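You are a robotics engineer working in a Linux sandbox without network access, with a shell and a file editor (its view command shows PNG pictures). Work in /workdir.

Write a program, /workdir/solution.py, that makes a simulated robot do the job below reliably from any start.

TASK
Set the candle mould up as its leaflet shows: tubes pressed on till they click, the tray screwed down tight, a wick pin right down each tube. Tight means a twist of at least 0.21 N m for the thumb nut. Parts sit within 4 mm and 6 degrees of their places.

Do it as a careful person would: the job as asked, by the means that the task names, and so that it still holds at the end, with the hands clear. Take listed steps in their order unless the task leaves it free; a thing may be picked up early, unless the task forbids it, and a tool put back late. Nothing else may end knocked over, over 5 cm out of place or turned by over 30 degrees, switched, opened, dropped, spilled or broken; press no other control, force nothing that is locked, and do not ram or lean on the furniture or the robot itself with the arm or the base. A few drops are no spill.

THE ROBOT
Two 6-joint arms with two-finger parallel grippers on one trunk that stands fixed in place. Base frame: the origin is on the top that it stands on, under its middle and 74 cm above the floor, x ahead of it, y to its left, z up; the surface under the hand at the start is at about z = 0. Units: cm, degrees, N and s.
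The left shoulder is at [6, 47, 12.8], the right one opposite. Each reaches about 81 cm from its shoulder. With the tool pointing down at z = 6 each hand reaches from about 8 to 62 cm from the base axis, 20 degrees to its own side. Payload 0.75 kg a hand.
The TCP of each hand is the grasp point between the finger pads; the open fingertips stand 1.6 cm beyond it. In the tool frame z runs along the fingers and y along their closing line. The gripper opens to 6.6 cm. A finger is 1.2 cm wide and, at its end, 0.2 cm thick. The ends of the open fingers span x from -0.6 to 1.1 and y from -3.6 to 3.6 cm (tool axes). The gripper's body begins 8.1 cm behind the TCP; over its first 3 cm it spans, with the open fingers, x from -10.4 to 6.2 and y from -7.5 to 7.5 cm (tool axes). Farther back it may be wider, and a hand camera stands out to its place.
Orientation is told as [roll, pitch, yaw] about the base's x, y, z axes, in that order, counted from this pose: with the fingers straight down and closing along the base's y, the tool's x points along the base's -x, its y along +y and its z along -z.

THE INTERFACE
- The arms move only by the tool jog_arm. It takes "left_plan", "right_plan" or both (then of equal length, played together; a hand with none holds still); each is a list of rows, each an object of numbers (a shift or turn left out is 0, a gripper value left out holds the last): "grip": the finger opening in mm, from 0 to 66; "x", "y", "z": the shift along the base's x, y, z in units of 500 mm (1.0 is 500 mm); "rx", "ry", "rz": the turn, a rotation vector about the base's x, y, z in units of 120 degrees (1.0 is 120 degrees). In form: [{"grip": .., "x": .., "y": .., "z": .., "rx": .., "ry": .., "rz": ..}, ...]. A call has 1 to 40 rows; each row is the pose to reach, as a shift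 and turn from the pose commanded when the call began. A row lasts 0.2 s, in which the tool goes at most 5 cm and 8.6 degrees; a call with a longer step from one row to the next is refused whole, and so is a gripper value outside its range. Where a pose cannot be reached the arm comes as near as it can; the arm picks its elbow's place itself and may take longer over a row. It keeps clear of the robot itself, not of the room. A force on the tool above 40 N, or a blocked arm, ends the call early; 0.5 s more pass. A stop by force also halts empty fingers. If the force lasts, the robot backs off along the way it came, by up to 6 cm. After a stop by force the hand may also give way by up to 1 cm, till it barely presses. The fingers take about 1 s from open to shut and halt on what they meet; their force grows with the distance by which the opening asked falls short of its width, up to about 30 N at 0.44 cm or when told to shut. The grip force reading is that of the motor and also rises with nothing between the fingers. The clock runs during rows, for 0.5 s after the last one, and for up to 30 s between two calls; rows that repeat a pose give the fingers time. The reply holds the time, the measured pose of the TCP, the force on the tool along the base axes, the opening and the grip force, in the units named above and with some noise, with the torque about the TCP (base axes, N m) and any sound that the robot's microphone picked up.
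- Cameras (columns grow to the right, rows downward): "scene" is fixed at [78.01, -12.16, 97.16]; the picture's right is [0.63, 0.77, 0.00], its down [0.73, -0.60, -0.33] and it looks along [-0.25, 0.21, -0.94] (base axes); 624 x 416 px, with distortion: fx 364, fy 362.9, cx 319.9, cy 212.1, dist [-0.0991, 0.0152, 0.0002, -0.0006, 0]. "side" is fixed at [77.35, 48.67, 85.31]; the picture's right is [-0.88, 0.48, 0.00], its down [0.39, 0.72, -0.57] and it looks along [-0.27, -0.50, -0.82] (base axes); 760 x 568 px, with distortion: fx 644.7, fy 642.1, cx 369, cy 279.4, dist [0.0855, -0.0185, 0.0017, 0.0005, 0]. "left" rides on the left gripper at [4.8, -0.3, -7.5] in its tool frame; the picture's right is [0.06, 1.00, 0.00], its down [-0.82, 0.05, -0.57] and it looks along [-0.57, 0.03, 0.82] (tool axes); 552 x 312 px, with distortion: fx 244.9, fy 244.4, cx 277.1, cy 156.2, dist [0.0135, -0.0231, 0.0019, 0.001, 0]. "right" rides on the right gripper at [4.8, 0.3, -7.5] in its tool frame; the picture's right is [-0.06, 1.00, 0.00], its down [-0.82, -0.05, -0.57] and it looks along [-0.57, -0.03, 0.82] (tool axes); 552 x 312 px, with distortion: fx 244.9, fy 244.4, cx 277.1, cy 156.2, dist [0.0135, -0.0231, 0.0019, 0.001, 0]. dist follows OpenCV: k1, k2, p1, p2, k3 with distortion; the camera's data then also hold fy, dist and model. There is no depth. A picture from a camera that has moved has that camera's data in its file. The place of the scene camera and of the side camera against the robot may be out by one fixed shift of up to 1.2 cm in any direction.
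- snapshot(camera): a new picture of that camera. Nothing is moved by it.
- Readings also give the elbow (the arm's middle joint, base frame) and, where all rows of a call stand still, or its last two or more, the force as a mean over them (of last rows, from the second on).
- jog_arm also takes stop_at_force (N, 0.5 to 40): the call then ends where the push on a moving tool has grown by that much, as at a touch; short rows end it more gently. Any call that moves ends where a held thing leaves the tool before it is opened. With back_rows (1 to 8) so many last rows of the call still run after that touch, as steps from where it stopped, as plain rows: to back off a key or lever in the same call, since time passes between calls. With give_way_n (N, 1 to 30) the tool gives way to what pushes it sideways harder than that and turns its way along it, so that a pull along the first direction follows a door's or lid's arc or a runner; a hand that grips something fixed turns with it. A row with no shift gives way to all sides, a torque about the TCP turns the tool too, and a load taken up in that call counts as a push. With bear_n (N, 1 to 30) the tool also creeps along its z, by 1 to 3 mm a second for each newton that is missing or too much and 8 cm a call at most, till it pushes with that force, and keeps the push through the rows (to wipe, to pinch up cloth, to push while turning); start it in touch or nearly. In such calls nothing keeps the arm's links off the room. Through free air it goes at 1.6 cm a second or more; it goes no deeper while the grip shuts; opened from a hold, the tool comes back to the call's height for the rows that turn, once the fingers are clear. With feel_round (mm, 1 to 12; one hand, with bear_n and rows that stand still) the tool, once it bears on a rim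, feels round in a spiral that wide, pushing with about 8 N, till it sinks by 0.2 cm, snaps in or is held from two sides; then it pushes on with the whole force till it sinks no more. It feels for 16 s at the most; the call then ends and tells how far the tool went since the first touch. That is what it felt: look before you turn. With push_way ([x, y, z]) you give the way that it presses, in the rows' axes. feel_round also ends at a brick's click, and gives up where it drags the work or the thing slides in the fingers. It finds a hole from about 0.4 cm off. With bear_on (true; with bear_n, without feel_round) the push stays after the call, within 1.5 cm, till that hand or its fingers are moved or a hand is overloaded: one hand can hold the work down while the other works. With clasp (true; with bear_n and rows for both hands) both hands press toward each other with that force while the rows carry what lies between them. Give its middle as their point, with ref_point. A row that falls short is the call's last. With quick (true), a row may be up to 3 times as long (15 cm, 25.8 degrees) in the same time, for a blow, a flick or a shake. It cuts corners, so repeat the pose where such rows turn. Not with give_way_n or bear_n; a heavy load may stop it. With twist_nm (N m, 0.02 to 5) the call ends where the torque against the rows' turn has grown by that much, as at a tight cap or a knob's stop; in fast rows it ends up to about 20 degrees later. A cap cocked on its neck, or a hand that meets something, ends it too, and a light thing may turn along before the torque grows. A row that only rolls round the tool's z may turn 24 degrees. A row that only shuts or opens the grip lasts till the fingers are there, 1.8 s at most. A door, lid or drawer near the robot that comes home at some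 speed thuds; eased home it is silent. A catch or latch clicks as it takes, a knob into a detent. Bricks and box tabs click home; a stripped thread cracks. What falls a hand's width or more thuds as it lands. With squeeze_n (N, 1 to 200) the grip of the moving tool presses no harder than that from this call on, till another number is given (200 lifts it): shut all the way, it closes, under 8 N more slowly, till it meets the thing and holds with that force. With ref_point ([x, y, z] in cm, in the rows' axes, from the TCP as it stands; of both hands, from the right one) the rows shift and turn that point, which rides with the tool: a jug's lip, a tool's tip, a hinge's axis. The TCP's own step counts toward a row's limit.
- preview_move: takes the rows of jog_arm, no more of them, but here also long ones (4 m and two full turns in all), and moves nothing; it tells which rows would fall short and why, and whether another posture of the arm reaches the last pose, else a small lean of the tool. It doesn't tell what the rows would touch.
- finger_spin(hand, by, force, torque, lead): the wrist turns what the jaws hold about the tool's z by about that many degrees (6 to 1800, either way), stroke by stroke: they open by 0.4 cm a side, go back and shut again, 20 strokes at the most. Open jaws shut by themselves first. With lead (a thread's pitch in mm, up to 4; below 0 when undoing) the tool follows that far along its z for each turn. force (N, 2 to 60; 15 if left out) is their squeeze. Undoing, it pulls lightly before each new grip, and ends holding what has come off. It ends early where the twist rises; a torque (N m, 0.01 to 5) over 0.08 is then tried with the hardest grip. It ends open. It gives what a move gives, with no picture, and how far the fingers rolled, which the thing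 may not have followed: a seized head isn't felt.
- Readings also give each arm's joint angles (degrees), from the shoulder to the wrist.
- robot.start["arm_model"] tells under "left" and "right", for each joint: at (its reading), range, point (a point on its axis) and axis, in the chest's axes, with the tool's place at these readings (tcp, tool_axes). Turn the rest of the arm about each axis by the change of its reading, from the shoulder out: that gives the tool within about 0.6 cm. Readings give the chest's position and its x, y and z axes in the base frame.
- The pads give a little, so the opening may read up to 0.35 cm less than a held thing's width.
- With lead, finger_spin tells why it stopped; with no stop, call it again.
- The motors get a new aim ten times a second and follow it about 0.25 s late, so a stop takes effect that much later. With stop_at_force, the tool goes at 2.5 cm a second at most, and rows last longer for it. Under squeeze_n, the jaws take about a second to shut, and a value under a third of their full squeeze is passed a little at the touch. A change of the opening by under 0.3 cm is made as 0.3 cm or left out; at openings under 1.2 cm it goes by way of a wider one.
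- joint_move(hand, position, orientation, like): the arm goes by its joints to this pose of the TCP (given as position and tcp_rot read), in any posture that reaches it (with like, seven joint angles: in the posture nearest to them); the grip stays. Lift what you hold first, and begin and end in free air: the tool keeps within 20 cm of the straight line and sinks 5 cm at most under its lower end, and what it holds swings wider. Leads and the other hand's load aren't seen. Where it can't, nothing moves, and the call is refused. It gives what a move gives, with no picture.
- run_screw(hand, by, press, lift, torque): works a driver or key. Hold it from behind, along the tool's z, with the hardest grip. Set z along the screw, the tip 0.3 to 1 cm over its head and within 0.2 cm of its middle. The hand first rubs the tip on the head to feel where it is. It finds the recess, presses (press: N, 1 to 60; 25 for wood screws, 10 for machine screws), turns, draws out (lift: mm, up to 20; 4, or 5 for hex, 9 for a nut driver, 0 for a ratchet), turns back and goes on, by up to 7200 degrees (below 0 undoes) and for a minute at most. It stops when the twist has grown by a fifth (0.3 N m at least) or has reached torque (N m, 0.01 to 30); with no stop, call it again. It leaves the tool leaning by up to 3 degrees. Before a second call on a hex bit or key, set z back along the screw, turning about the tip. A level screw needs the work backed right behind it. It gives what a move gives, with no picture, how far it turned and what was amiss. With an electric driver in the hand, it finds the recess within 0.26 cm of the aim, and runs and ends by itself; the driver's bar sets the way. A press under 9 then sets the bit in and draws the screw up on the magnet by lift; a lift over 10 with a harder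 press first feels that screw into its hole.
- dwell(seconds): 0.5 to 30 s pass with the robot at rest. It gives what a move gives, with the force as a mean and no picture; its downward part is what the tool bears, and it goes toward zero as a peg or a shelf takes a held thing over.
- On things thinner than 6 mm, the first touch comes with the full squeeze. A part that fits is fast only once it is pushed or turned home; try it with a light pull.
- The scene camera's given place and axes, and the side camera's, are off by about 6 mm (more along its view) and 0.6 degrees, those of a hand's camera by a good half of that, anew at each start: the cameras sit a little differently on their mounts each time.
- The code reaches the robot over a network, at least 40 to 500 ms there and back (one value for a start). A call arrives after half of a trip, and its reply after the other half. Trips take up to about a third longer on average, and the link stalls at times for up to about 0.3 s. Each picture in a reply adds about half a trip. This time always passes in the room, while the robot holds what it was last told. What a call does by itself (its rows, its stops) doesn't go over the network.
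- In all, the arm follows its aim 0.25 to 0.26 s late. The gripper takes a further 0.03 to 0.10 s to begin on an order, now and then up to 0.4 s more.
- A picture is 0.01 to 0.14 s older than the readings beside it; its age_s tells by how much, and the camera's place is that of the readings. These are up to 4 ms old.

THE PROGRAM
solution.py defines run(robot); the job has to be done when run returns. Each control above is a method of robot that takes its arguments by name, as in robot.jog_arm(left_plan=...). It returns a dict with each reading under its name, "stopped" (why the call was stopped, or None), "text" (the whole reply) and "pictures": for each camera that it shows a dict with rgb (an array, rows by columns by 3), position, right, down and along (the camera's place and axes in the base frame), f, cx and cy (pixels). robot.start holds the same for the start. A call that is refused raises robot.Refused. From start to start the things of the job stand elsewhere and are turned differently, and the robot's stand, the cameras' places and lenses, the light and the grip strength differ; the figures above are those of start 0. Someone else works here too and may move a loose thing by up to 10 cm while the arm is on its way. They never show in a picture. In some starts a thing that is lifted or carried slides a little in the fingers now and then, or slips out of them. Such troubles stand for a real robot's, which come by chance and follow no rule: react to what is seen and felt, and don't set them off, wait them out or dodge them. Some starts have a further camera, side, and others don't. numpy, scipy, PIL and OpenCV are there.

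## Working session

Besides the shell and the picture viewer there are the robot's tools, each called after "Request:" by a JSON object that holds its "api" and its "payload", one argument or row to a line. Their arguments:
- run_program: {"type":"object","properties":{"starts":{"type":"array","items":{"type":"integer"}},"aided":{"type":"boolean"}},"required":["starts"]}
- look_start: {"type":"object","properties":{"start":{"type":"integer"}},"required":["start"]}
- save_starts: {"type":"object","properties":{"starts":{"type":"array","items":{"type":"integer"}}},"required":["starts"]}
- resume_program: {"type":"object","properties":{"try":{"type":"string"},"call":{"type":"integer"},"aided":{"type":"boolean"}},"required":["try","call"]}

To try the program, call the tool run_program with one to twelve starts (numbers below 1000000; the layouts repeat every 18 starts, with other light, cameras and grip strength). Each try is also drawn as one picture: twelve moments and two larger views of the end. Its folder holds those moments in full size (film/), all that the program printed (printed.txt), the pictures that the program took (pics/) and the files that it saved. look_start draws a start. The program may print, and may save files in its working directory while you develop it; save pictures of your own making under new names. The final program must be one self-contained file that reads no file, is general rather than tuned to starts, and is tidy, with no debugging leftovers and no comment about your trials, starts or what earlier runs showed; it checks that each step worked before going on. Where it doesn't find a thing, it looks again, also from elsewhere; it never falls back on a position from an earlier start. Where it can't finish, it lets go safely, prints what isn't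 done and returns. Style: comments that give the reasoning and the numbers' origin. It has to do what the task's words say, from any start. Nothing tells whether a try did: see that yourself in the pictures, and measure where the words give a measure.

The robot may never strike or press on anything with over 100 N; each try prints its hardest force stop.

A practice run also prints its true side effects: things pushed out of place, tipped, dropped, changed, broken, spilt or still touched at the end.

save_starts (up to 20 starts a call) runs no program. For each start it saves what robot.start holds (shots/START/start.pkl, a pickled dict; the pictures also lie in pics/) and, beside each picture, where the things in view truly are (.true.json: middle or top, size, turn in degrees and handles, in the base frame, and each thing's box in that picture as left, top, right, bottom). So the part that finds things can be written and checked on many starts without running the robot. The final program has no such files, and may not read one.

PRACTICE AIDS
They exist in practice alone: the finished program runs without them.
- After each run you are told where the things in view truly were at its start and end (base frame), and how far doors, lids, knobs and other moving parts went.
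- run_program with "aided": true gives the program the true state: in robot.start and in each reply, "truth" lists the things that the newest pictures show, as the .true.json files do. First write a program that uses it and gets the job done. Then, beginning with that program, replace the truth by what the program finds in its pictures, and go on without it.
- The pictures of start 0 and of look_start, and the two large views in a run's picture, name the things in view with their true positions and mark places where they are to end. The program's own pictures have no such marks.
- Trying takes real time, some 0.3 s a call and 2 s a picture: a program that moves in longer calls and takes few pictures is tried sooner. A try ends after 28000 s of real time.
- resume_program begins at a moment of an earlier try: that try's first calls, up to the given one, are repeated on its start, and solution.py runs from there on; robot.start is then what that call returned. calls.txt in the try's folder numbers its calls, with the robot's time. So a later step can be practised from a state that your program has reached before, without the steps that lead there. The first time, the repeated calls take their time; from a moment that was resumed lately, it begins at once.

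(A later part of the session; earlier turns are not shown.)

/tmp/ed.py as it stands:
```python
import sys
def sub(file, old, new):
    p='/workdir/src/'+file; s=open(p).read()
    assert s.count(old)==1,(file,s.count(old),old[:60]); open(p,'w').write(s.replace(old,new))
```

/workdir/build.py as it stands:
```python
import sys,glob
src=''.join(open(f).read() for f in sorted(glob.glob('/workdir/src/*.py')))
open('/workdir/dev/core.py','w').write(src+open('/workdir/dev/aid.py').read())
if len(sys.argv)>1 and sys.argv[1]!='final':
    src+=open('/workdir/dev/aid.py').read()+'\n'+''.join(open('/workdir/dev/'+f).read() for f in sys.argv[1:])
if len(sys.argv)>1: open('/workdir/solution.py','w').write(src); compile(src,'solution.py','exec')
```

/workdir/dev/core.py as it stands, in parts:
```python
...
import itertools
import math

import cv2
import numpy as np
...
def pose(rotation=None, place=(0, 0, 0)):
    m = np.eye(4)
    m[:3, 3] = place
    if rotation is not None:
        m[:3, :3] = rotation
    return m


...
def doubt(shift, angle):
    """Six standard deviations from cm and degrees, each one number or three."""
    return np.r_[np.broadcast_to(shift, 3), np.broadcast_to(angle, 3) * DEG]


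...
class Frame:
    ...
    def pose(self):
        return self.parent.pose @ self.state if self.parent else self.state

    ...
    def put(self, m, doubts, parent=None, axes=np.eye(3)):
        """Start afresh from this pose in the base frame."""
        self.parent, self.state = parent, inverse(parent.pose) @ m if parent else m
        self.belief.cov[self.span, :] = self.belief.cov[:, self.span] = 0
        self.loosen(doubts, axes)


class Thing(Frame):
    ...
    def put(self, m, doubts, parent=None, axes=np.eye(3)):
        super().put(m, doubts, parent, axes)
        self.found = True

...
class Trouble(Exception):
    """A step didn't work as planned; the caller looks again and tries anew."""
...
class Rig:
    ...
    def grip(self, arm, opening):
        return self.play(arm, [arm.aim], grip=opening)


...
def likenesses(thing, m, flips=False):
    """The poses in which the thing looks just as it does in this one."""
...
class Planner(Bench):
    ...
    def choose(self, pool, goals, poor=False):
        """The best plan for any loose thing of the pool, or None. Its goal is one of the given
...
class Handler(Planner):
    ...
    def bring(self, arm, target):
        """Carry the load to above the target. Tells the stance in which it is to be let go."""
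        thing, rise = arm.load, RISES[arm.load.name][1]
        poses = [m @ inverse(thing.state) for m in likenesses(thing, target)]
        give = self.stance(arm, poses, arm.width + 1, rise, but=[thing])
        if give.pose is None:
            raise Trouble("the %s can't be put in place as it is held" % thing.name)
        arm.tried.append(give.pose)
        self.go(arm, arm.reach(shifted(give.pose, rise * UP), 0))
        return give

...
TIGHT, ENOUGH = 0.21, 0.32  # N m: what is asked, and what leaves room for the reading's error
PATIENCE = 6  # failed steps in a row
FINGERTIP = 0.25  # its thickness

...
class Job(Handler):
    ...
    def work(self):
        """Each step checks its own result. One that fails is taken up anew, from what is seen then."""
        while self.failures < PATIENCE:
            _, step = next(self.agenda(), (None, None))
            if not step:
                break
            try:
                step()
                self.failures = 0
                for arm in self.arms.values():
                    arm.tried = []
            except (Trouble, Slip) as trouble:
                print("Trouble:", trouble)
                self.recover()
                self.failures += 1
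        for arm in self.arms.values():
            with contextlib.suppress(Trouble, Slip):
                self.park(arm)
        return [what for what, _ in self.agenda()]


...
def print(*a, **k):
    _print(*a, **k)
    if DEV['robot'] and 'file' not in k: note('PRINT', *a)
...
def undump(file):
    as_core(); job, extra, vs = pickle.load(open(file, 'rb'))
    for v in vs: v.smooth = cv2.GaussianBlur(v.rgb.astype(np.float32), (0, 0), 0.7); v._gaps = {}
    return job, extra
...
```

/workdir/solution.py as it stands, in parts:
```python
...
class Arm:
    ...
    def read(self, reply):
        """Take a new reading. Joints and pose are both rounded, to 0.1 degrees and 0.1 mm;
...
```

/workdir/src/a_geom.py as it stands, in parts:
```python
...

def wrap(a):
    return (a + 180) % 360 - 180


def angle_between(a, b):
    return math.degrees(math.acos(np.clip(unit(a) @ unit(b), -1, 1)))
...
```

```bash
cd /workdir; python3 - <<'E'
exec(open('/tmp/ed.py').read())
sub('a_geom.py','''def wrap(a):
    return (a + 180) % 360 - 180


''','')
E
python3 build.py final; python3 -c "
import runpy; print(runpy.run_path('solution.py')['run'])"; grep -c wrap solution.py; cp solution.py /tmp/final_a.py; rm -rf /tmp/src_bak11; cp -r src /tmp/src_bak11; md5sum solution.py
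```

```text
<function run at 0x7fcfa0a40180>
0
a461c04ec040877a4f697d743c416189  solution.py
```

Request:
{"api": "run_program", "payload": {
  "starts": [207,208,209,210,211,212,213]
}}

```text
start 207: the program ran to its end; ended at 2878 s after 1102 calls; force stops 0; side effects: none; picture: runs/052_start207/film.png
truly, at the start (base frame, cm): candle mould foot middle [43.4, 5.7, 6.6], turned 75.0 degrees; pouring tray middle [59.7, 4.0, 0.8], turned 107.0 degrees; wick pin middle [43.8, 27.7, 6.9], turned 89.0 degrees; wick pin middle [43.8, 32.1, 6.9], turned 89.0 degrees; wick pin middle [43.8, 36.5, 6.9], turned 89.0 degrees; wick pin middle [43.9, 40.9, 6.9], turned 89.0 degrees; slim mould tube middle [59.7, -30.1, 2.3], turned 10.0 degrees; stout mould tube middle [57.0, -21.4, 5.7], turned 84.0 degrees; stout mould tube middle [51.0, -26.9, 3.0], turned 27.0 degrees; slim mould tube middle [44.5, -16.4, 2.3], turned -104.0 degrees; thumb nut middle [51.5, 34.1, 1.7], turned -85.0 degrees; thumb nut middle [61.7, 32.8, 0.8], turned 174.0 degrees; candle mould leaflet middle [21.9, 4.3, 13.3], turned 81.0 degrees; tube board middle [52.0, -25.4, 1.3], turned 84.0 degrees; wick pin board middle [48.4, 34.2, 2.7], turned 89.0 degrees
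truly, at the end (base frame, cm): candle mould foot middle [42.5, 5.8, 6.6], turned 75.0 degrees; pouring tray middle [42.5, 5.7, 11.9], turned 75.0 degrees; wick pin middle [44.5, 13.3, 7.7], turned -28.0 degrees; wick pin middle [43.1, 8.5, 7.7], turned 100.0 degrees; wick pin middle [41.7, 3.0, 7.7], turned 87.0 degrees; wick pin middle [40.6, -1.9, 7.7], turned 102.0 degrees; slim mould tube middle [40.5, -1.8, 6.4], turned -120.0 degrees; stout mould tube middle [43.2, 8.5, 6.4], turned 83.0 degrees; stout mould tube middle [41.8, 3.1, 6.4], turned -74.0 degrees; slim mould tube middle [44.5, 13.3, 6.4], turned -104.0 degrees; thumb nut middle [45.8, 18.3, 12.2], turned -39.0 degrees; thumb nut middle [39.2, -6.8, 12.2], turned 164.0 degrees; wick pin board middle [48.2, 34.2, 2.7], turned 89.0 degrees
The mould is set up.

start 208: the program ran to its end; ended at 2509 s after 1063 calls; force stops 0; side effects: none; picture: runs/052_start208/film.png
truly, at the start (base frame, cm): candle mould foot middle [44.7, -0.6, 6.6], turned 87.0 degrees; pouring tray middle [58.9, -0.7, 0.8], turned 85.0 degrees; wick pin middle [49.3, 21.9, 6.9], turned 84.0 degrees; wick pin middle [49.8, 26.2, 6.9], turned 84.0 degrees; wick pin middle [50.3, 30.6, 6.9], turned 84.0 degrees; wick pin middle [50.8, 35.0, 6.9], turned 84.0 degrees; slim mould tube middle [57.5, -32.6, 5.7], turned 97.0 degrees; stout mould tube middle [53.9, -28.4, 3.0], turned -101.0 degrees; stout mould tube middle [31.9, -37.5, 2.1], turned 14.0 degrees; slim mould tube middle [43.9, -21.8, 2.3], turned 92.0 degrees; thumb nut middle [62.6, 19.7, 1.2], turned -122.0 degrees; thumb nut middle [44.2, 36.3, 0.8], turned -118.0 degrees; candle mould leaflet middle [24.5, 4.4, 13.3], turned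 100.0 degrees; wick pin board middle [54.6, 27.9, 2.7], turned 84.0 degrees; tube board middle [52.5, -28.7, 1.3], turned 97.0 degrees
truly, at the end (base frame, cm): candle mould foot middle [43.4, -0.3, 6.6], turned 91.0 degrees; pouring tray middle [43.3, -0.3, 11.9], turned 91.0 degrees; wick pin middle [43.4, -3.1, 7.7], turned 106.0 degrees; wick pin middle [43.1, 7.5, 7.7], turned 107.0 degrees; wick pin middle [43.2, 2.4, 7.7], turned 91.0 degrees; wick pin middle [43.4, -8.2, 7.7], turned 94.0 degrees; slim mould tube middle [43.2, 7.5, 6.4], turned -111.0 degrees; stout mould tube middle [43.3, 2.5, 6.4], turned -55.0 degrees; stout mould tube middle [43.4, -3.1, 6.4], turned -114.0 degrees; slim mould tube middle [43.5, -8.1, 6.4], turned -77.0 degrees; thumb nut middle [43.6, -13.3, 12.2], turned 179.0 degrees; thumb nut middle [43.1, 12.7, 12.2], turned -2.0 degrees
The mould is set up.

start 209: the program ran to its end; ended at 2344 s after 1077 calls; force stops 0; side effects: none; picture: runs/052_start209/film.png
truly, at the start (base frame, cm): candle mould foot middle [43.6, 5.5, 6.6], turned 81.0 degrees; pouring tray middle [57.5, 4.1, 0.8], turned 89.0 degrees; wick pin middle [46.8, 27.2, 6.9], turned 90.0 degrees; wick pin middle [46.8, 31.6, 6.9], turned 90.0 degrees; wick pin middle [46.8, 36.0, 6.9], turned 90.0 degrees; wick pin middle [46.8, 40.4, 6.9], turned 90.0 degrees; slim mould tube middle [55.4, -35.6, 1.4], turned 88.0 degrees; stout mould tube middle [57.6, -14.6, 3.0], turned -124.0 degrees; stout mould tube middle [43.6, -29.4, 2.9], turned 4.0 degrees; slim mould tube middle [50.9, -20.9, 2.3], turned 80.0 degrees; thumb nut middle [56.7, 33.4, 1.7], turned -154.0 degrees; thumb nut middle [60.2, 25.0, 1.2],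 turned -129.0 degrees; candle mould leaflet middle [23.6, 3.4, 13.3], turned 94.0 degrees; tube board middle [51.6, -22.3, 1.3], turned 89.0 degrees; wick pin board middle [51.4, 33.7, 2.7], turned 90.0 degrees
truly, at the end (base frame, cm): candle mould foot middle [43.5, 5.4, 6.6], turned 80.0 degrees; pouring tray middle [43.5, 5.5, 11.9], turned 80.0 degrees; wick pin middle [44.8, 13.2, 7.7], turned 144.0 degrees; wick pin middle [44.0, 8.2, 7.7], turned 90.0 degrees; wick pin middle [43.0, 2.8, 7.7], turned -14.0 degrees; wick pin middle [42.1, -2.2, 7.7], turned 106.0 degrees; slim mould tube middle [44.8, 13.1, 6.4], turned 70.0 degrees; stout mould tube middle [43.0, 2.6, 6.4], turned -86.0 degrees; stout mould tube middle [44.0, 8.1, 6.4], turned -99.0 degrees; slim mould tube middle [42.2, -2.3, 6.4], turned -89.0 degrees; thumb nut middle [45.7, 18.2, 12.2], turned 38.0 degrees; thumb nut middle [41.3, -7.4, 12.2], turned 127.0 degrees; wick pin board middle [51.2, 33.8, 2.7], turned 90.0 degrees
The mould is set up.

start 210: the program ran to its end; ended at 3255 s after 1452 calls; force stops 0; side effects: none; picture: runs/052_start210/film.png
truly, at the start (base frame, cm): candle mould foot middle [44.8, 0.1, 6.6], turned 74.0 degrees; pouring tray middle [62.3, -2.3, 0.8], turned 86.0 degrees; wick pin middle [50.8, 21.0, 6.9], turned 94.0 degrees; wick pin middle [50.5, 25.4, 6.9], turned 94.0 degrees; wick pin middle [50.2, 29.8, 6.9], turned 94.0 degrees; wick pin middle [49.9, 34.2, 6.9], turned 94.0 degrees; slim mould tube middle [62.5, -32.7, 2.3], turned 44.0 degrees; stout mould tube middle [61.4, -26.6, 5.7], turned 73.0 degrees; stout mould tube middle [49.2, -26.0, 2.9], turned 72.0 degrees; slim mould tube middle [55.7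, -25.8, 2.3], turned 162.0 degrees; thumb nut middle [61.6, 28.6, 1.7], turned -1.0 degrees; thumb nut middle [45.5, 35.9, 1.2], turned 23.0 degrees; candle mould leaflet middle [22.5, -5.1, 13.3], turned 84.0 degrees; wick pin board middle [54.9, 27.8, 2.7], turned 94.0 degrees; tube board middle [55.8, -29.6, 1.3], turned 73.0 degrees
truly, at the end (base frame, cm): candle mould foot middle [44.8, 0.1, 6.6], turned 73.0 degrees; pouring tray middle [44.9, 0.1, 11.9], turned 73.0 degrees; wick pin middle [42.6, -7.4, 7.7], turned 11.0 degrees; wick pin middle [44.1, -2.6, 7.7], turned 53.0 degrees; wick pin middle [45.7, 2.8, 7.7], turned 59.0 degrees; wick pin middle [47.2, 7.5, 7.7], turned 76.0 degrees; slim mould tube middle [47.1, 7.5, 6.4], turned -63.0 degrees; stout mould tube middle [45.6, 2.7, 6.4], turned 115.0 degrees; stout mould tube middle [44.0, -2.6, 6.4], turned -62.0 degrees; slim mould tube middle [42.6, -7.4, 6.4], turned -92.0 degrees; thumb nut middle [41.1, -12.4, 12.2], turned -17.0 degrees; thumb nut middle [48.6, 12.5, 12.2], turned -109.0 degrees
Trouble: the tube doesn't go into its place
Trouble: the tube doesn't go into its place
The mould is set up.

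start 211: the program ran to its end; ended at 3482 s after 1235 calls; force stops 0; side effects: none; picture: runs/052_start211/film.png
truly, at the start (base frame, cm): candle mould foot middle [46.9, 5.3, 6.6], turned 90.0 degrees; pouring tray middle [59.1, 3.0, 0.8], turned -105.0 degrees; wick pin middle [46.3, 26.4, 6.9], turned 90.0 degrees; wick pin middle [46.3, 30.8, 6.9], turned 90.0 degrees; wick pin middle [46.3, 35.2, 6.9], turned 90.0 degrees; wick pin middle [46.3, 39.6, 6.9], turned 90.0 degrees; slim mould tube middle [53.3, -29.7, 2.3], turned -6.0 degrees; stout mould tube middle [59.0, -22.0, 2.9], turned 133.0 degrees; stout mould tube middle [30.2, -28.6, 2.1], turned -5.0 degrees; slim mould tube middle [43.3, -10.8, 1.4], turned -89.0 degrees; thumb nut middle [62.1, 28.7, 0.8], turned 15.0 degrees; thumb nut middle [57.0, 37.9, 1.7], turned 90.0 degrees; candle mould leaflet middle [26.8, 9.3, 13.3], turned 92.0 degrees; tube board middle [51.1, -23.6, 1.3], turned 96.0 degrees; wick pin board middle [50.9, 32.9, 2.7], turned 90.0 degrees
truly, at the end (base frame, cm): candle mould foot middle [46.9, 5.3, 6.6], turned 89.0 degrees; pouring tray middle [47.0, 5.2, 11.9], turned -92.0 degrees; wick pin middle [47.0, 8.1, 7.7], turned 87.0 degrees; wick pin middle [47.2, 13.0, 7.7], turned 165.0 degrees; wick pin middle [46.9, 2.4, 7.7], turned 93.0 degrees; wick pin middle [46.8, -2.6, 7.7], turned 88.0 degrees; slim mould tube middle [47.1, 13.1, 6.4], turned -122.0 degrees; stout mould tube middle [47.0, 8.1, 6.4], turned -94.0 degrees; stout mould tube middle [46.8, 2.5, 6.4], turned -103.0 degrees; slim mould tube middle [46.7, -2.5, 6.4], turned 145.0 degrees; thumb nut middle [46.6, -7.7, 12.2], turned 48.0 degrees; thumb nut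 middle [47.2, 18.3, 12.2], turned 92.0 degrees; wick pin board middle [50.9, 32.9, 2.7], turned 90.0 degrees
Trouble: the nut can't be put in place as it is held
Trouble: the nut can't be put in place as it is held
Trouble: the nut can't be put in place as it is held
Trouble: the nut can't be put in place as it is held
Trouble: the nut can't be put in place as it is held
The mould is set up.

start 212: the program ran to its end; ended at 2608 s after 1178 calls; force stops 0; side effects: none; picture: runs/052_start212/film.png
truly, at the start (base frame, cm): candle mould foot middle [44.4, 6.8, 6.6], turned -91.0 degrees; pouring tray middle [62.6, 6.7, 0.8], turned -106.0 degrees; wick pin middle [46.6, 26.1, 6.9], turned 88.0 degrees; wick pin middle [46.8, 30.5, 6.9], turned 88.0 degrees; wick pin middle [46.9, 34.9, 6.9], turned 88.0 degrees; wick pin middle [47.1, 39.3, 6.9], turned 88.0 degrees; slim mould tube middle [70.7, -37.0, 1.4], turned -44.0 degrees; stout mould tube middle [59.7, -5.0, 2.4], turned -102.0 degrees; stout mould tube middle [35.0, -28.0, 2.1], turned 4.0 degrees; slim mould tube middle [45.1, -18.3, 2.3], turned -123.0 degrees; thumb nut middle [50.9, 26.3, 1.7], turned 149.0 degrees; thumb nut middle [55.7, 40.5, 1.7], turned 118.0 degrees; candle mould leaflet middle [22.7, 0.3, 13.3], turned 106.0 degrees; tube board middle [53.9, -21.0, 1.3], turned 85.0 degrees; wick pin board middle [51.4, 32.4, 2.7], turned 88.0 degrees
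truly, at the end (base frame, cm): candle mould foot middle [43.8, 7.0, 6.6], turned -88.0 degrees; pouring tray middle [43.6, 7.1, 11.9], turned -88.0 degrees; wick pin middle [43.4, 14.9, 7.7], turned 67.0 degrees; wick pin middle [43.7, 9.8, 7.7], turned -44.0 degrees; wick pin middle [43.8, 4.3, 7.7], turned 153.0 degrees; wick pin middle [43.9, -0.8, 7.7], turned 59.0 degrees; slim mould tube middle [43.5, 14.8, 6.4], turned -73.0 degrees; stout mould tube middle [43.7, 9.8, 6.4], turned 79.0 degrees; stout mould tube middle [43.8, 4.2, 6.4], turned -179.0 degrees; slim mould tube middle [44.0, -0.8, 6.4], turned 154.0 degrees; thumb nut middle [44.2, -6.0, 12.2], turned -159.0 degrees; thumb nut middle [43.4, 20.0, 12.2], turned 17.0 degrees; wick pin board middle [51.3, 32.6, 2.7], turned 88.0 degrees
Trouble: the tube slipped out of the fingers
Trouble: the tube slipped out of the fingers
The mould is set up.

start 213: the program ran to its end; ended at 2438 s after 1165 calls; force stops 0; side effects: none; picture: runs/052_start213/film.png
truly, at the start (base frame, cm): candle mould foot middle [43.6, 6.9, 6.6], turned 113.0 degrees; pouring tray middle [60.0, 3.8, 0.8], turned 98.0 degrees; wick pin middle [47.8, 26.0, 6.9], turned 93.0 degrees; wick pin middle [47.6, 30.3, 6.9], turned 93.0 degrees; wick pin middle [47.3, 34.7, 6.9], turned 93.0 degrees; wick pin middle [47.1, 39.1, 6.9], turned 93.0 degrees; slim mould tube middle [62.0, -26.1, 2.3], turned -145.0 degrees; stout mould tube middle [63.7, -12.1, 2.2], turned 61.0 degrees; stout mould tube middle [52.4, -26.3, 3.0], turned 80.0 degrees; slim mould tube middle [53.9, -17.8, 2.3], turned -2.0 degrees; thumb nut middle [54.5, 41.3, 1.7], turned 7.0 degrees; thumb nut middle [55.6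, 28.4, 1.7], turned 5.0 degrees; candle mould leaflet middle [23.1, 10.5, 13.3], turned 91.0 degrees; wick pin board middle [52.0, 32.7, 2.7], turned 93.0 degrees; tube board middle [54.3, -24.9, 1.3], turned 110.0 degrees
truly, at the end (base frame, cm): candle mould foot middle [43.4, 7.0, 6.6], turned 114.0 degrees; pouring tray middle [43.4, 6.8, 11.9], turned 114.0 degrees; wick pin middle [40.2, 14.0, 7.7], turned 158.0 degrees; wick pin middle [42.2, 9.5, 7.7], turned 142.0 degrees; wick pin middle [44.5, 4.4, 7.7], turned 124.0 degrees; wick pin middle [46.6, -0.3, 7.7], turned 126.0 degrees; slim mould tube middle [46.6, -0.2, 6.4], turned -53.0 degrees; stout mould tube middle [44.6, 4.4, 6.4], turned 84.0 degrees; stout mould tube middle [42.3, 9.5, 6.4], turned -80.0 degrees; slim mould tube middle [40.3, 14.1, 6.4], turned -55.0 degrees; thumb nut middle [38.1, 18.8, 12.2], turned 136.0 degrees; thumb nut middle [48.7, -4.9, 12.2], turned 144.0 degrees; wick pin board middle [51.9, 32.7, 2.7], turned 93.0 degrees
Trouble: the tube doesn't click
The mould is set up.
```

```bash
cd /workdir; md5sum solution.py; head -3 runs/052_start211/calls.txt; wc -l runs/052_start211/calls.txt; ls runs/052_start211 runs/052_start211/film; grep -l "can't be put in place" runs/*/printed.txt
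```

```text
a461c04ec040877a4f697d743c416189  solution.py
1 23.5 s joint_move
2 28.1 s jog_arm
3 29.4 s joint_move
1235 runs/052_start211/calls.txt
runs/052_start211:
calls.txt
film
film.png
pics
printed.txt
solution.py

runs/052_start211/film:
00_0s.png
01_113s.png
02_232s.png
03_432s.png
04_777s.png
05_1060s.png
06_1306s.png
07_1686s.png
08_2250s.png
09_2783s.png
10_3143s.png
11_3482s.png
runs/038_start30/printed.txt
runs/040_start44/printed.txt
runs/040_start46/printed.txt
runs/041_start52/printed.txt
runs/046_start80/printed.txt
runs/052_start211/printed.txt
```

View /workdir/runs/052_start211/film.png

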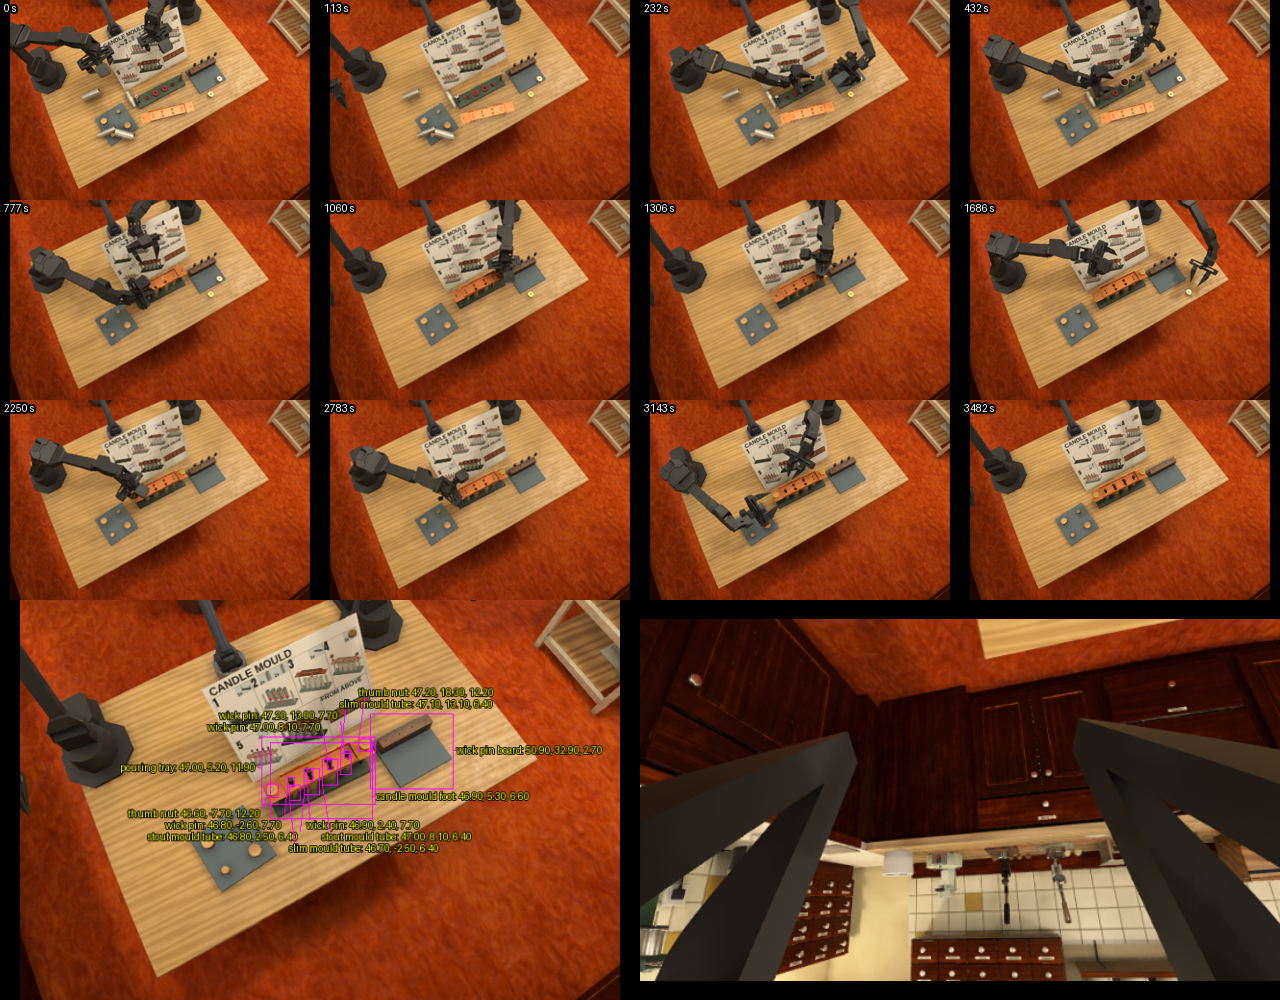

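```bash
cd /workdir; cat > /tmp/e3.py <<'E'
exec(open('/tmp/ed.py').read())
sub('a_geom.py','import math\n','import math\nimport time\n')
sub('h_hand.py','''        if give.pose is None:
            raise Trouble("the %s can't be put in place as it is held" % thing.name)
''','''        if give.pose is None:
            arm.tried += poses[:2]  # the plan had no room to spare, so it counts double against this arm
            raise Trouble("the %s can't be put in place as it is held" % thing.name)
''')
sub('i_job.py','''PATIENCE = 6  # failed steps in a row
''','''PATIENCE = 9  # failed steps in a row
TIME_LIMIT = 22000  # s: a step that is begun by then is over within the 28000 s that are allowed
''')
sub('i_job.py','''        while self.failures < PATIENCE:
''','''        end = time.monotonic() + TIME_LIMIT
        while self.failures < PATIENCE and time.monotonic() < end:
''')
E
python3 /tmp/e3.py; awk 'length>110{print FILENAME": "FNR}' src/*.py; grep -n "\btime\b" src/*.py | cut -c1-140; python3 build.py; cd dev; timeout 120 python3 - <<'E'
from core import *
job,c=undump('/workdir/runs/051_start112/c0685.ck')
stud=[s for s in job.studs if not s.thing][0]; nut=[n for n in job.nuts if not n.found][0]
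nut.put(pose(None,(52,48,.8)),doubt(.1,1))
for a in job.arms.values(): a.tried=[]
for k in range(4):
    p=job.choose([nut],[stud])
    p.arm.tried+=[m@p.grip.pose for m in likenesses(nut,stud.pose)][:2]
E
cd ..; python3 build.py final; diff /tmp/final_a.py solution.py
```

```text
src/a_geom.py:8:import time
src/f_bench.py:115:        for _ in range(2):  # the second time, the arms are out of the picture
src/i_job.py:300:        end = time.monotonic() + TIME_LIMIT
src/i_job.py:301:        while self.failures < PATIENCE and time.monotonic() < end:
   0   choose [nut] [@[-13.1   0.   13. ]] True -> Plan(11.9 left nut take 2.7 [51.87 48.48  1.98]/50 give 6.5 [43.51 -6.8  14.2 ]/50) goal @[-13.1   0.   13. ] (12.7s)
   0   choose [nut] [@[-13.1   0.   13. ]] -> Plan(11.9 left nut take 2.7 [51.87 48.48  1.98]/50 give 6.5 [43.51 -6.8  14.2 ]/50) goal @[-13.1   0.   13. ] (25.4s)
   0   choose [nut] [@[-13.1   0.   13. ]] True -> Plan(11.9 left nut take 2.7 [51.87 48.48  1.98]/50 give 6.5 [43.51 -6.8  14.2 ]/50) goal @[-13.1   0.   13. ] (13.4s)
   0   choose [nut] [@[-13.1   0.   13. ]] -> Plan(11.9 left nut take 2.7 [51.87 48.48  1.98]/50 give 6.5 [43.51 -6.8  14.2 ]/50) goal @[-13.1   0.   13. ] (26.2s)
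   0   choose [nut] [@[-13.1   0.   13. ]] -> Plan(20.0 left nut take 2.1 [52.18 48.69  1.81]/30 give 2.8 [44.44  6.17 13.22]/30) goal @[45.1  5.9 12.2] (16.4s)
   0   choose [nut] [@[-13.1   0.   13. ]] -> Plan(20.0 left nut take 2.1 [52.18 48.69  1.81]/30 give 2.8 [44.44  6.17 13.22]/30) goal @[45.1  5.9 12.2] (16.7s)
7a8
> import time
1992a1994
>             arm.tried += poses[:2]  # the plan had no room to spare, so it counts double against this arm
2125c2127,2128
< PATIENCE = 6  # failed steps in a row
---
> PATIENCE = 9  # failed steps in a row
> TIME_LIMIT = 22000  # s: a step that is begun by then is over within the 28000 s that are allowed
2417c2420,2421
<         while self.failures < PATIENCE:
---
>         end = time.monotonic() + TIME_LIMIT
>         while self.failures < PATIENCE and time.monotonic() < end:
```

Request:
{"api": "run_program", "payload": {
  "starts": [216,219,221,223,229]
}}

```text
start 216: the program ran to its end; ended at 2887 s after 1081 calls; force stops 0; side effects: none; picture: runs/053_start216/film.png
truly, at the start (base frame, cm): candle mould foot middle [41.3, 5.1, 6.6], turned 88.0 degrees; pouring tray middle [55.4, 4.7, 0.8], turned 81.0 degrees; wick pin middle [41.2, 27.4, 6.9], turned 76.0 degrees; wick pin middle [42.3, 31.7, 6.9], turned 76.0 degrees; wick pin middle [43.3, 35.9, 6.9], turned 76.0 degrees; wick pin middle [44.4, 40.2, 6.9], turned 76.0 degrees; slim mould tube middle [52.3, -23.0, 2.3], turned 12.0 degrees; stout mould tube middle [54.3, -16.7, 5.7], turned 99.0 degrees; stout mould tube middle [48.0, -30.5, 3.0], turned 87.0 degrees; slim mould tube middle [42.7, -12.9, 1.4], turned 99.0 degrees; thumb nut middle [46.9, 23.9, 1.7], turned -100.0 degrees; thumb nut middle [48.9, 36.9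, 1.7], turned -84.0 degrees; candle mould leaflet middle [19.3, 10.2, 13.3], turned 90.0 degrees; tube board middle [50.5, -21.9, 1.3], turned 99.0 degrees; wick pin board middle [47.2, 32.6, 2.7], turned 76.0 degrees
truly, at the end (base frame, cm): candle mould foot middle [40.9, 4.9, 6.6], turned 86.0 degrees; pouring tray middle [40.9, 5.1, 11.9], turned 86.0 degrees; wick pin middle [40.4, -2.8, 7.7], turned -50.0 degrees; wick pin middle [40.7, 2.3, 7.7], turned 27.0 degrees; wick pin middle [41.0, 7.9, 7.7], turned -33.0 degrees; wick pin middle [41.4, 12.8, 7.7], turned 174.0 degrees; slim mould tube middle [41.4, 12.7, 6.4], turned -108.0 degrees; stout mould tube middle [41.0, 7.7, 6.4], turned 51.0 degrees; stout mould tube middle [40.7, 2.2, 6.4], turned -121.0 degrees; slim mould tube middle [40.4, -2.8, 6.4], turned 13.0 degrees; thumb nut middle [40.1, -8.0, 12.2], turned -136.0 degrees; thumb nut middle [41.7, 17.9, 12.2], turned -66.0 degrees; wick pin board middle [47.2, 32.7, 2.7], turned 76.0 degrees
Trouble: the nut has moved
The mould is set up.

start 219: the program ran to its end; ended at 2235 s after 1100 calls; force stops 0; side effects: none; picture: runs/053_start219/film.png
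truly, at the start (base frame, cm): candle mould foot middle [35.0, 4.8, 6.6], turned 95.0 degrees; pouring tray middle [49.6, 5.8, 0.8], turned 79.0 degrees; wick pin middle [36.5, 26.1, 6.9], turned 87.0 degrees; wick pin middle [36.7, 30.5, 6.9], turned 87.0 degrees; wick pin middle [36.9, 34.9, 6.9], turned 87.0 degrees; wick pin middle [37.2, 39.3, 6.9], turned 87.0 degrees; slim mould tube middle [44.8, -29.7, 2.3], turned 26.0 degrees; stout mould tube middle [46.7, -17.2, 5.7], turned 86.0 degrees; stout mould tube middle [33.7, -28.5, 2.9], turned 19.0 degrees; slim mould tube middle [37.3, -19.5, 2.3], turned -118.0 degrees; thumb nut middle [44.0, 31.6, 1.7], turned 0.0 degrees; thumb nut middle [48.1, 24.3, 1.7], turned 134.0 degrees; candle mould leaflet middle [17.0, 4.9, 13.3], turned 87.0 degrees; tube board middle [41.9, -21.3, 1.3], turned 86.0 degrees; wick pin board middle [41.4, 32.4, 2.7], turned 87.0 degrees
truly, at the end (base frame, cm): candle mould foot middle [35.0, 4.7, 6.6], turned 95.0 degrees; pouring tray middle [34.9, 4.7, 11.9], turned 94.0 degrees; wick pin middle [34.3, 12.5, 7.7], turned -163.0 degrees; wick pin middle [35.2, 1.8, 7.7], turned 1.0 degrees; wick pin middle [35.5, -3.1, 7.7], turned 3.0 degrees; wick pin middle [34.7, 7.5, 7.7], turned -120.0 degrees; slim mould tube middle [34.3, 12.5, 6.4], turned -130.0 degrees; stout mould tube middle [34.7, 7.5, 6.4], turned 67.0 degrees; stout mould tube middle [35.2, 1.9, 6.4], turned -69.0 degrees; slim mould tube middle [35.6, -3.0, 6.4], turned -70.0 degrees; thumb nut middle [36.0, -8.2, 12.2], turned 85.0 degrees; thumb nut middle [33.9, 17.7, 12.2], turned -130.0 degrees; wick pin board middle [41.2, 32.4, 2.7], turned 87.0 degrees
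The mould is set up.

start 221: the program ran to its end; ended at 2883 s after 1289 calls; force stops 0; side effects: none; picture: runs/053_start221/film.png
truly, at the start (base frame, cm): candle mould foot middle [49.2, 1.4, 6.6], turned 112.0 degrees; pouring tray middle [63.1, 1.7, 0.8], turned 93.0 degrees; wick pin middle [49.9, 23.4, 6.9], turned 91.0 degrees; wick pin middle [49.8, 27.8, 6.9], turned 91.0 degrees; wick pin middle [49.8, 32.2, 6.9], turned 91.0 degrees; wick pin middle [49.7, 36.6, 6.9], turned 91.0 degrees; slim mould tube middle [59.4, -49.6, 1.4], turned 71.0 degrees; stout mould tube middle [62.1, -22.7, 5.7], turned 85.0 degrees; stout mould tube middle [54.2, -27.9, 3.0], turned -120.0 degrees; slim mould tube middle [51.0, -20.4, 2.3], turned -40.0 degrees; thumb nut middle [56.7, 33.4, 1.7], turned -16.0 degrees; thumb nut middle [63.0, 35.9, 1.3], turned 34.0 degrees; candle mould leaflet middle [28.4, -1.9, 13.3], turned 88.0 degrees; tube board middle [57.3, -26.8, 1.3], turned 85.0 degrees
truly, at the end (base frame, cm): candle mould foot middle [48.8, 1.5, 6.6], turned 113.0 degrees; pouring tray middle [48.8, 1.5, 11.9], turned 113.0 degrees; wick pin middle [45.6, 8.6, 7.7], turned -36.0 degrees; wick pin middle [47.7, 4.0, 7.7], turned 141.0 degrees; wick pin middle [49.8, -1.1, 7.7], turned 125.0 degrees; wick pin middle [51.8, -5.7, 7.7], turned 127.0 degrees; slim mould tube middle [51.9, -5.7, 6.4], turned 70.0 degrees; stout mould tube middle [47.7, 4.0, 6.4], turned 95.0 degrees; stout mould tube middle [49.9, -1.1, 6.4], turned -92.0 degrees; slim mould tube middle [45.7, 8.6, 6.4], turned -82.0 degrees; thumb nut middle [43.7, 13.4, 12.2], turned 45.0 degrees; thumb nut middle [53.9, -10.5, 12.2], turned -49.0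 degrees
Trouble: the nut slipped out of the fingers
The mould is set up.

start 223: the program ran to its end; ended at 2752 s after 1096 calls; force stops 0; side effects: none; picture: runs/053_start223/film.png
truly, at the start (base frame, cm): candle mould foot middle [46.0, -0.7, 6.6], turned 90.0 degrees; pouring tray middle [59.7, 1.6, 0.8], turned 77.0 degrees; wick pin middle [46.4, 21.6, 6.9], turned 87.0 degrees; wick pin middle [46.6, 26.0, 6.9], turned 87.0 degrees; wick pin middle [46.8, 30.4, 6.9], turned 87.0 degrees; wick pin middle [47.0, 34.8, 6.9], turned 87.0 degrees; slim mould tube middle [60.0, -33.7, 2.3], turned 159.0 degrees; stout mould tube middle [58.4, -26.5, 2.9], turned 110.0 degrees; stout mould tube middle [46.1, -35.8, 2.9], turned 93.0 degrees; slim mould tube middle [44.6, -27.0, 2.3], turned 99.0 degrees; thumb nut middle [62.0, 20.8, 0.8], turned 160.0 degrees; thumb nut middle [51.2, 27.8, 1.7], turned -22.0 degrees; candle mould leaflet middle [24.9, -0.5, 13.3], turned 96.0 degrees; wick pin board middle [51.2, 27.9, 2.7], turned 87.0 degrees; tube board middle [52.4, -27.5, 1.3], turned 92.0 degrees
truly, at the end (base frame, cm): candle mould foot middle [45.0, -0.7, 6.6], turned 90.0 degrees; pouring tray middle [45.0, -0.7, 11.9], turned 90.0 degrees; wick pin middle [45.0, -3.5, 7.7], turned -12.0 degrees; wick pin middle [44.9, 7.1, 7.7], turned 102.0 degrees; wick pin middle [45.0, -8.5, 7.7], turned 19.0 degrees; wick pin middle [44.9, 2.2, 7.7], turned -60.0 degrees; slim mould tube middle [45.1, -8.5, 6.4], turned -58.0 degrees; stout mould tube middle [45.1, -3.5, 6.4], turned -64.0 degrees; stout mould tube middle [45.0, 2.1, 6.4], turned -82.0 degrees; slim mould tube middle [45.0, 7.1, 6.4], turned -74.0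 degrees; thumb nut middle [45.0, 12.3, 12.2], turned 50.0 degrees; thumb nut middle [45.1, -13.7, 12.2], turned 11.0 degrees
The mould is set up.

start 229: the program ran to its end; ended at 2510 s after 1099 calls; force stops 0; side effects: none; picture: runs/053_start229/film.png
truly, at the start (base frame, cm): candle mould foot middle [46.9, 5.3, 6.6], turned 90.0 degrees; pouring tray middle [59.1, 3.0, 0.8], turned -105.0 degrees; wick pin middle [46.4, 26.4, 6.9], turned 90.0 degrees; wick pin middle [46.3, 30.8, 6.9], turned 90.0 degrees; wick pin middle [46.3, 35.2, 6.9], turned 90.0 degrees; wick pin middle [46.3, 39.6, 6.9], turned 90.0 degrees; slim mould tube middle [53.3, -29.7, 2.3], turned -6.0 degrees; stout mould tube middle [59.0, -22.0, 2.9], turned 133.0 degrees; stout mould tube middle [30.2, -28.6, 2.1], turned -6.0 degrees; slim mould tube middle [43.3, -10.8, 1.4], turned -89.0 degrees; thumb nut middle [62.1, 28.7, 0.8], turned 15.0 degrees; thumb nut middle [57.1, 37.8, 1.7], turned 90.0 degrees; candle mould leaflet middle [26.8, 9.3, 13.3], turned 92.0 degrees; wick pin board middle [50.9, 32.9, 2.7], turned 90.0 degrees; tube board middle [51.1, -23.6, 1.3], turned 96.0 degrees
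truly, at the end (base frame, cm): candle mould foot middle [46.8, 5.3, 6.6], turned 90.0 degrees; pouring tray middle [46.8, 5.4, 11.9], turned -90.0 degrees; wick pin middle [46.8, 8.2, 7.7], turned 88.0 degrees; wick pin middle [46.7, 13.2, 7.7], turned 81.0 degrees; wick pin middle [46.8, 2.6, 7.7], turned 94.0 degrees; wick pin middle [46.8, -2.5, 7.7], turned 103.0 degrees; slim mould tube middle [46.7, 13.1, 6.4], turned -120.0 degrees; stout mould tube middle [46.8, 8.1, 6.4], turned -90.0 degrees; stout mould tube middle [46.8, 2.5, 6.4], turned -103.0 degrees; slim mould tube middle [46.8, -2.5, 6.4], turned 142.0 degrees; thumb nut middle [46.8, -7.7, 12.2], turned 89.0 degrees; thumb nut middle [46.7, 18.3, 12.2], turned -131.0 degrees; wick pin board middle [50.6, 33.0, 2.7], turned 90.0 degrees
Trouble: the tray slipped out of the fingers
The mould is set up.
```

```bash
cd /workdir; cmp solution.py runs/053_start229/solution.py && echo "same file as the last five tries"; cat runs/05[23]_start*/printed.txt | sort | uniq -c
```

```text
same file as the last five tries
     12 The mould is set up.
      5 Trouble: the nut can't be put in place as it is held
      1 Trouble: the nut has moved
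      1 Trouble: the nut slipped out of the fingers
      1 Trouble: the tray slipped out of the fingers
      1 Trouble: the tube doesn't click
      2 Trouble: the tube doesn't go into its place
      2 Trouble: the tube slipped out of the fingers
```

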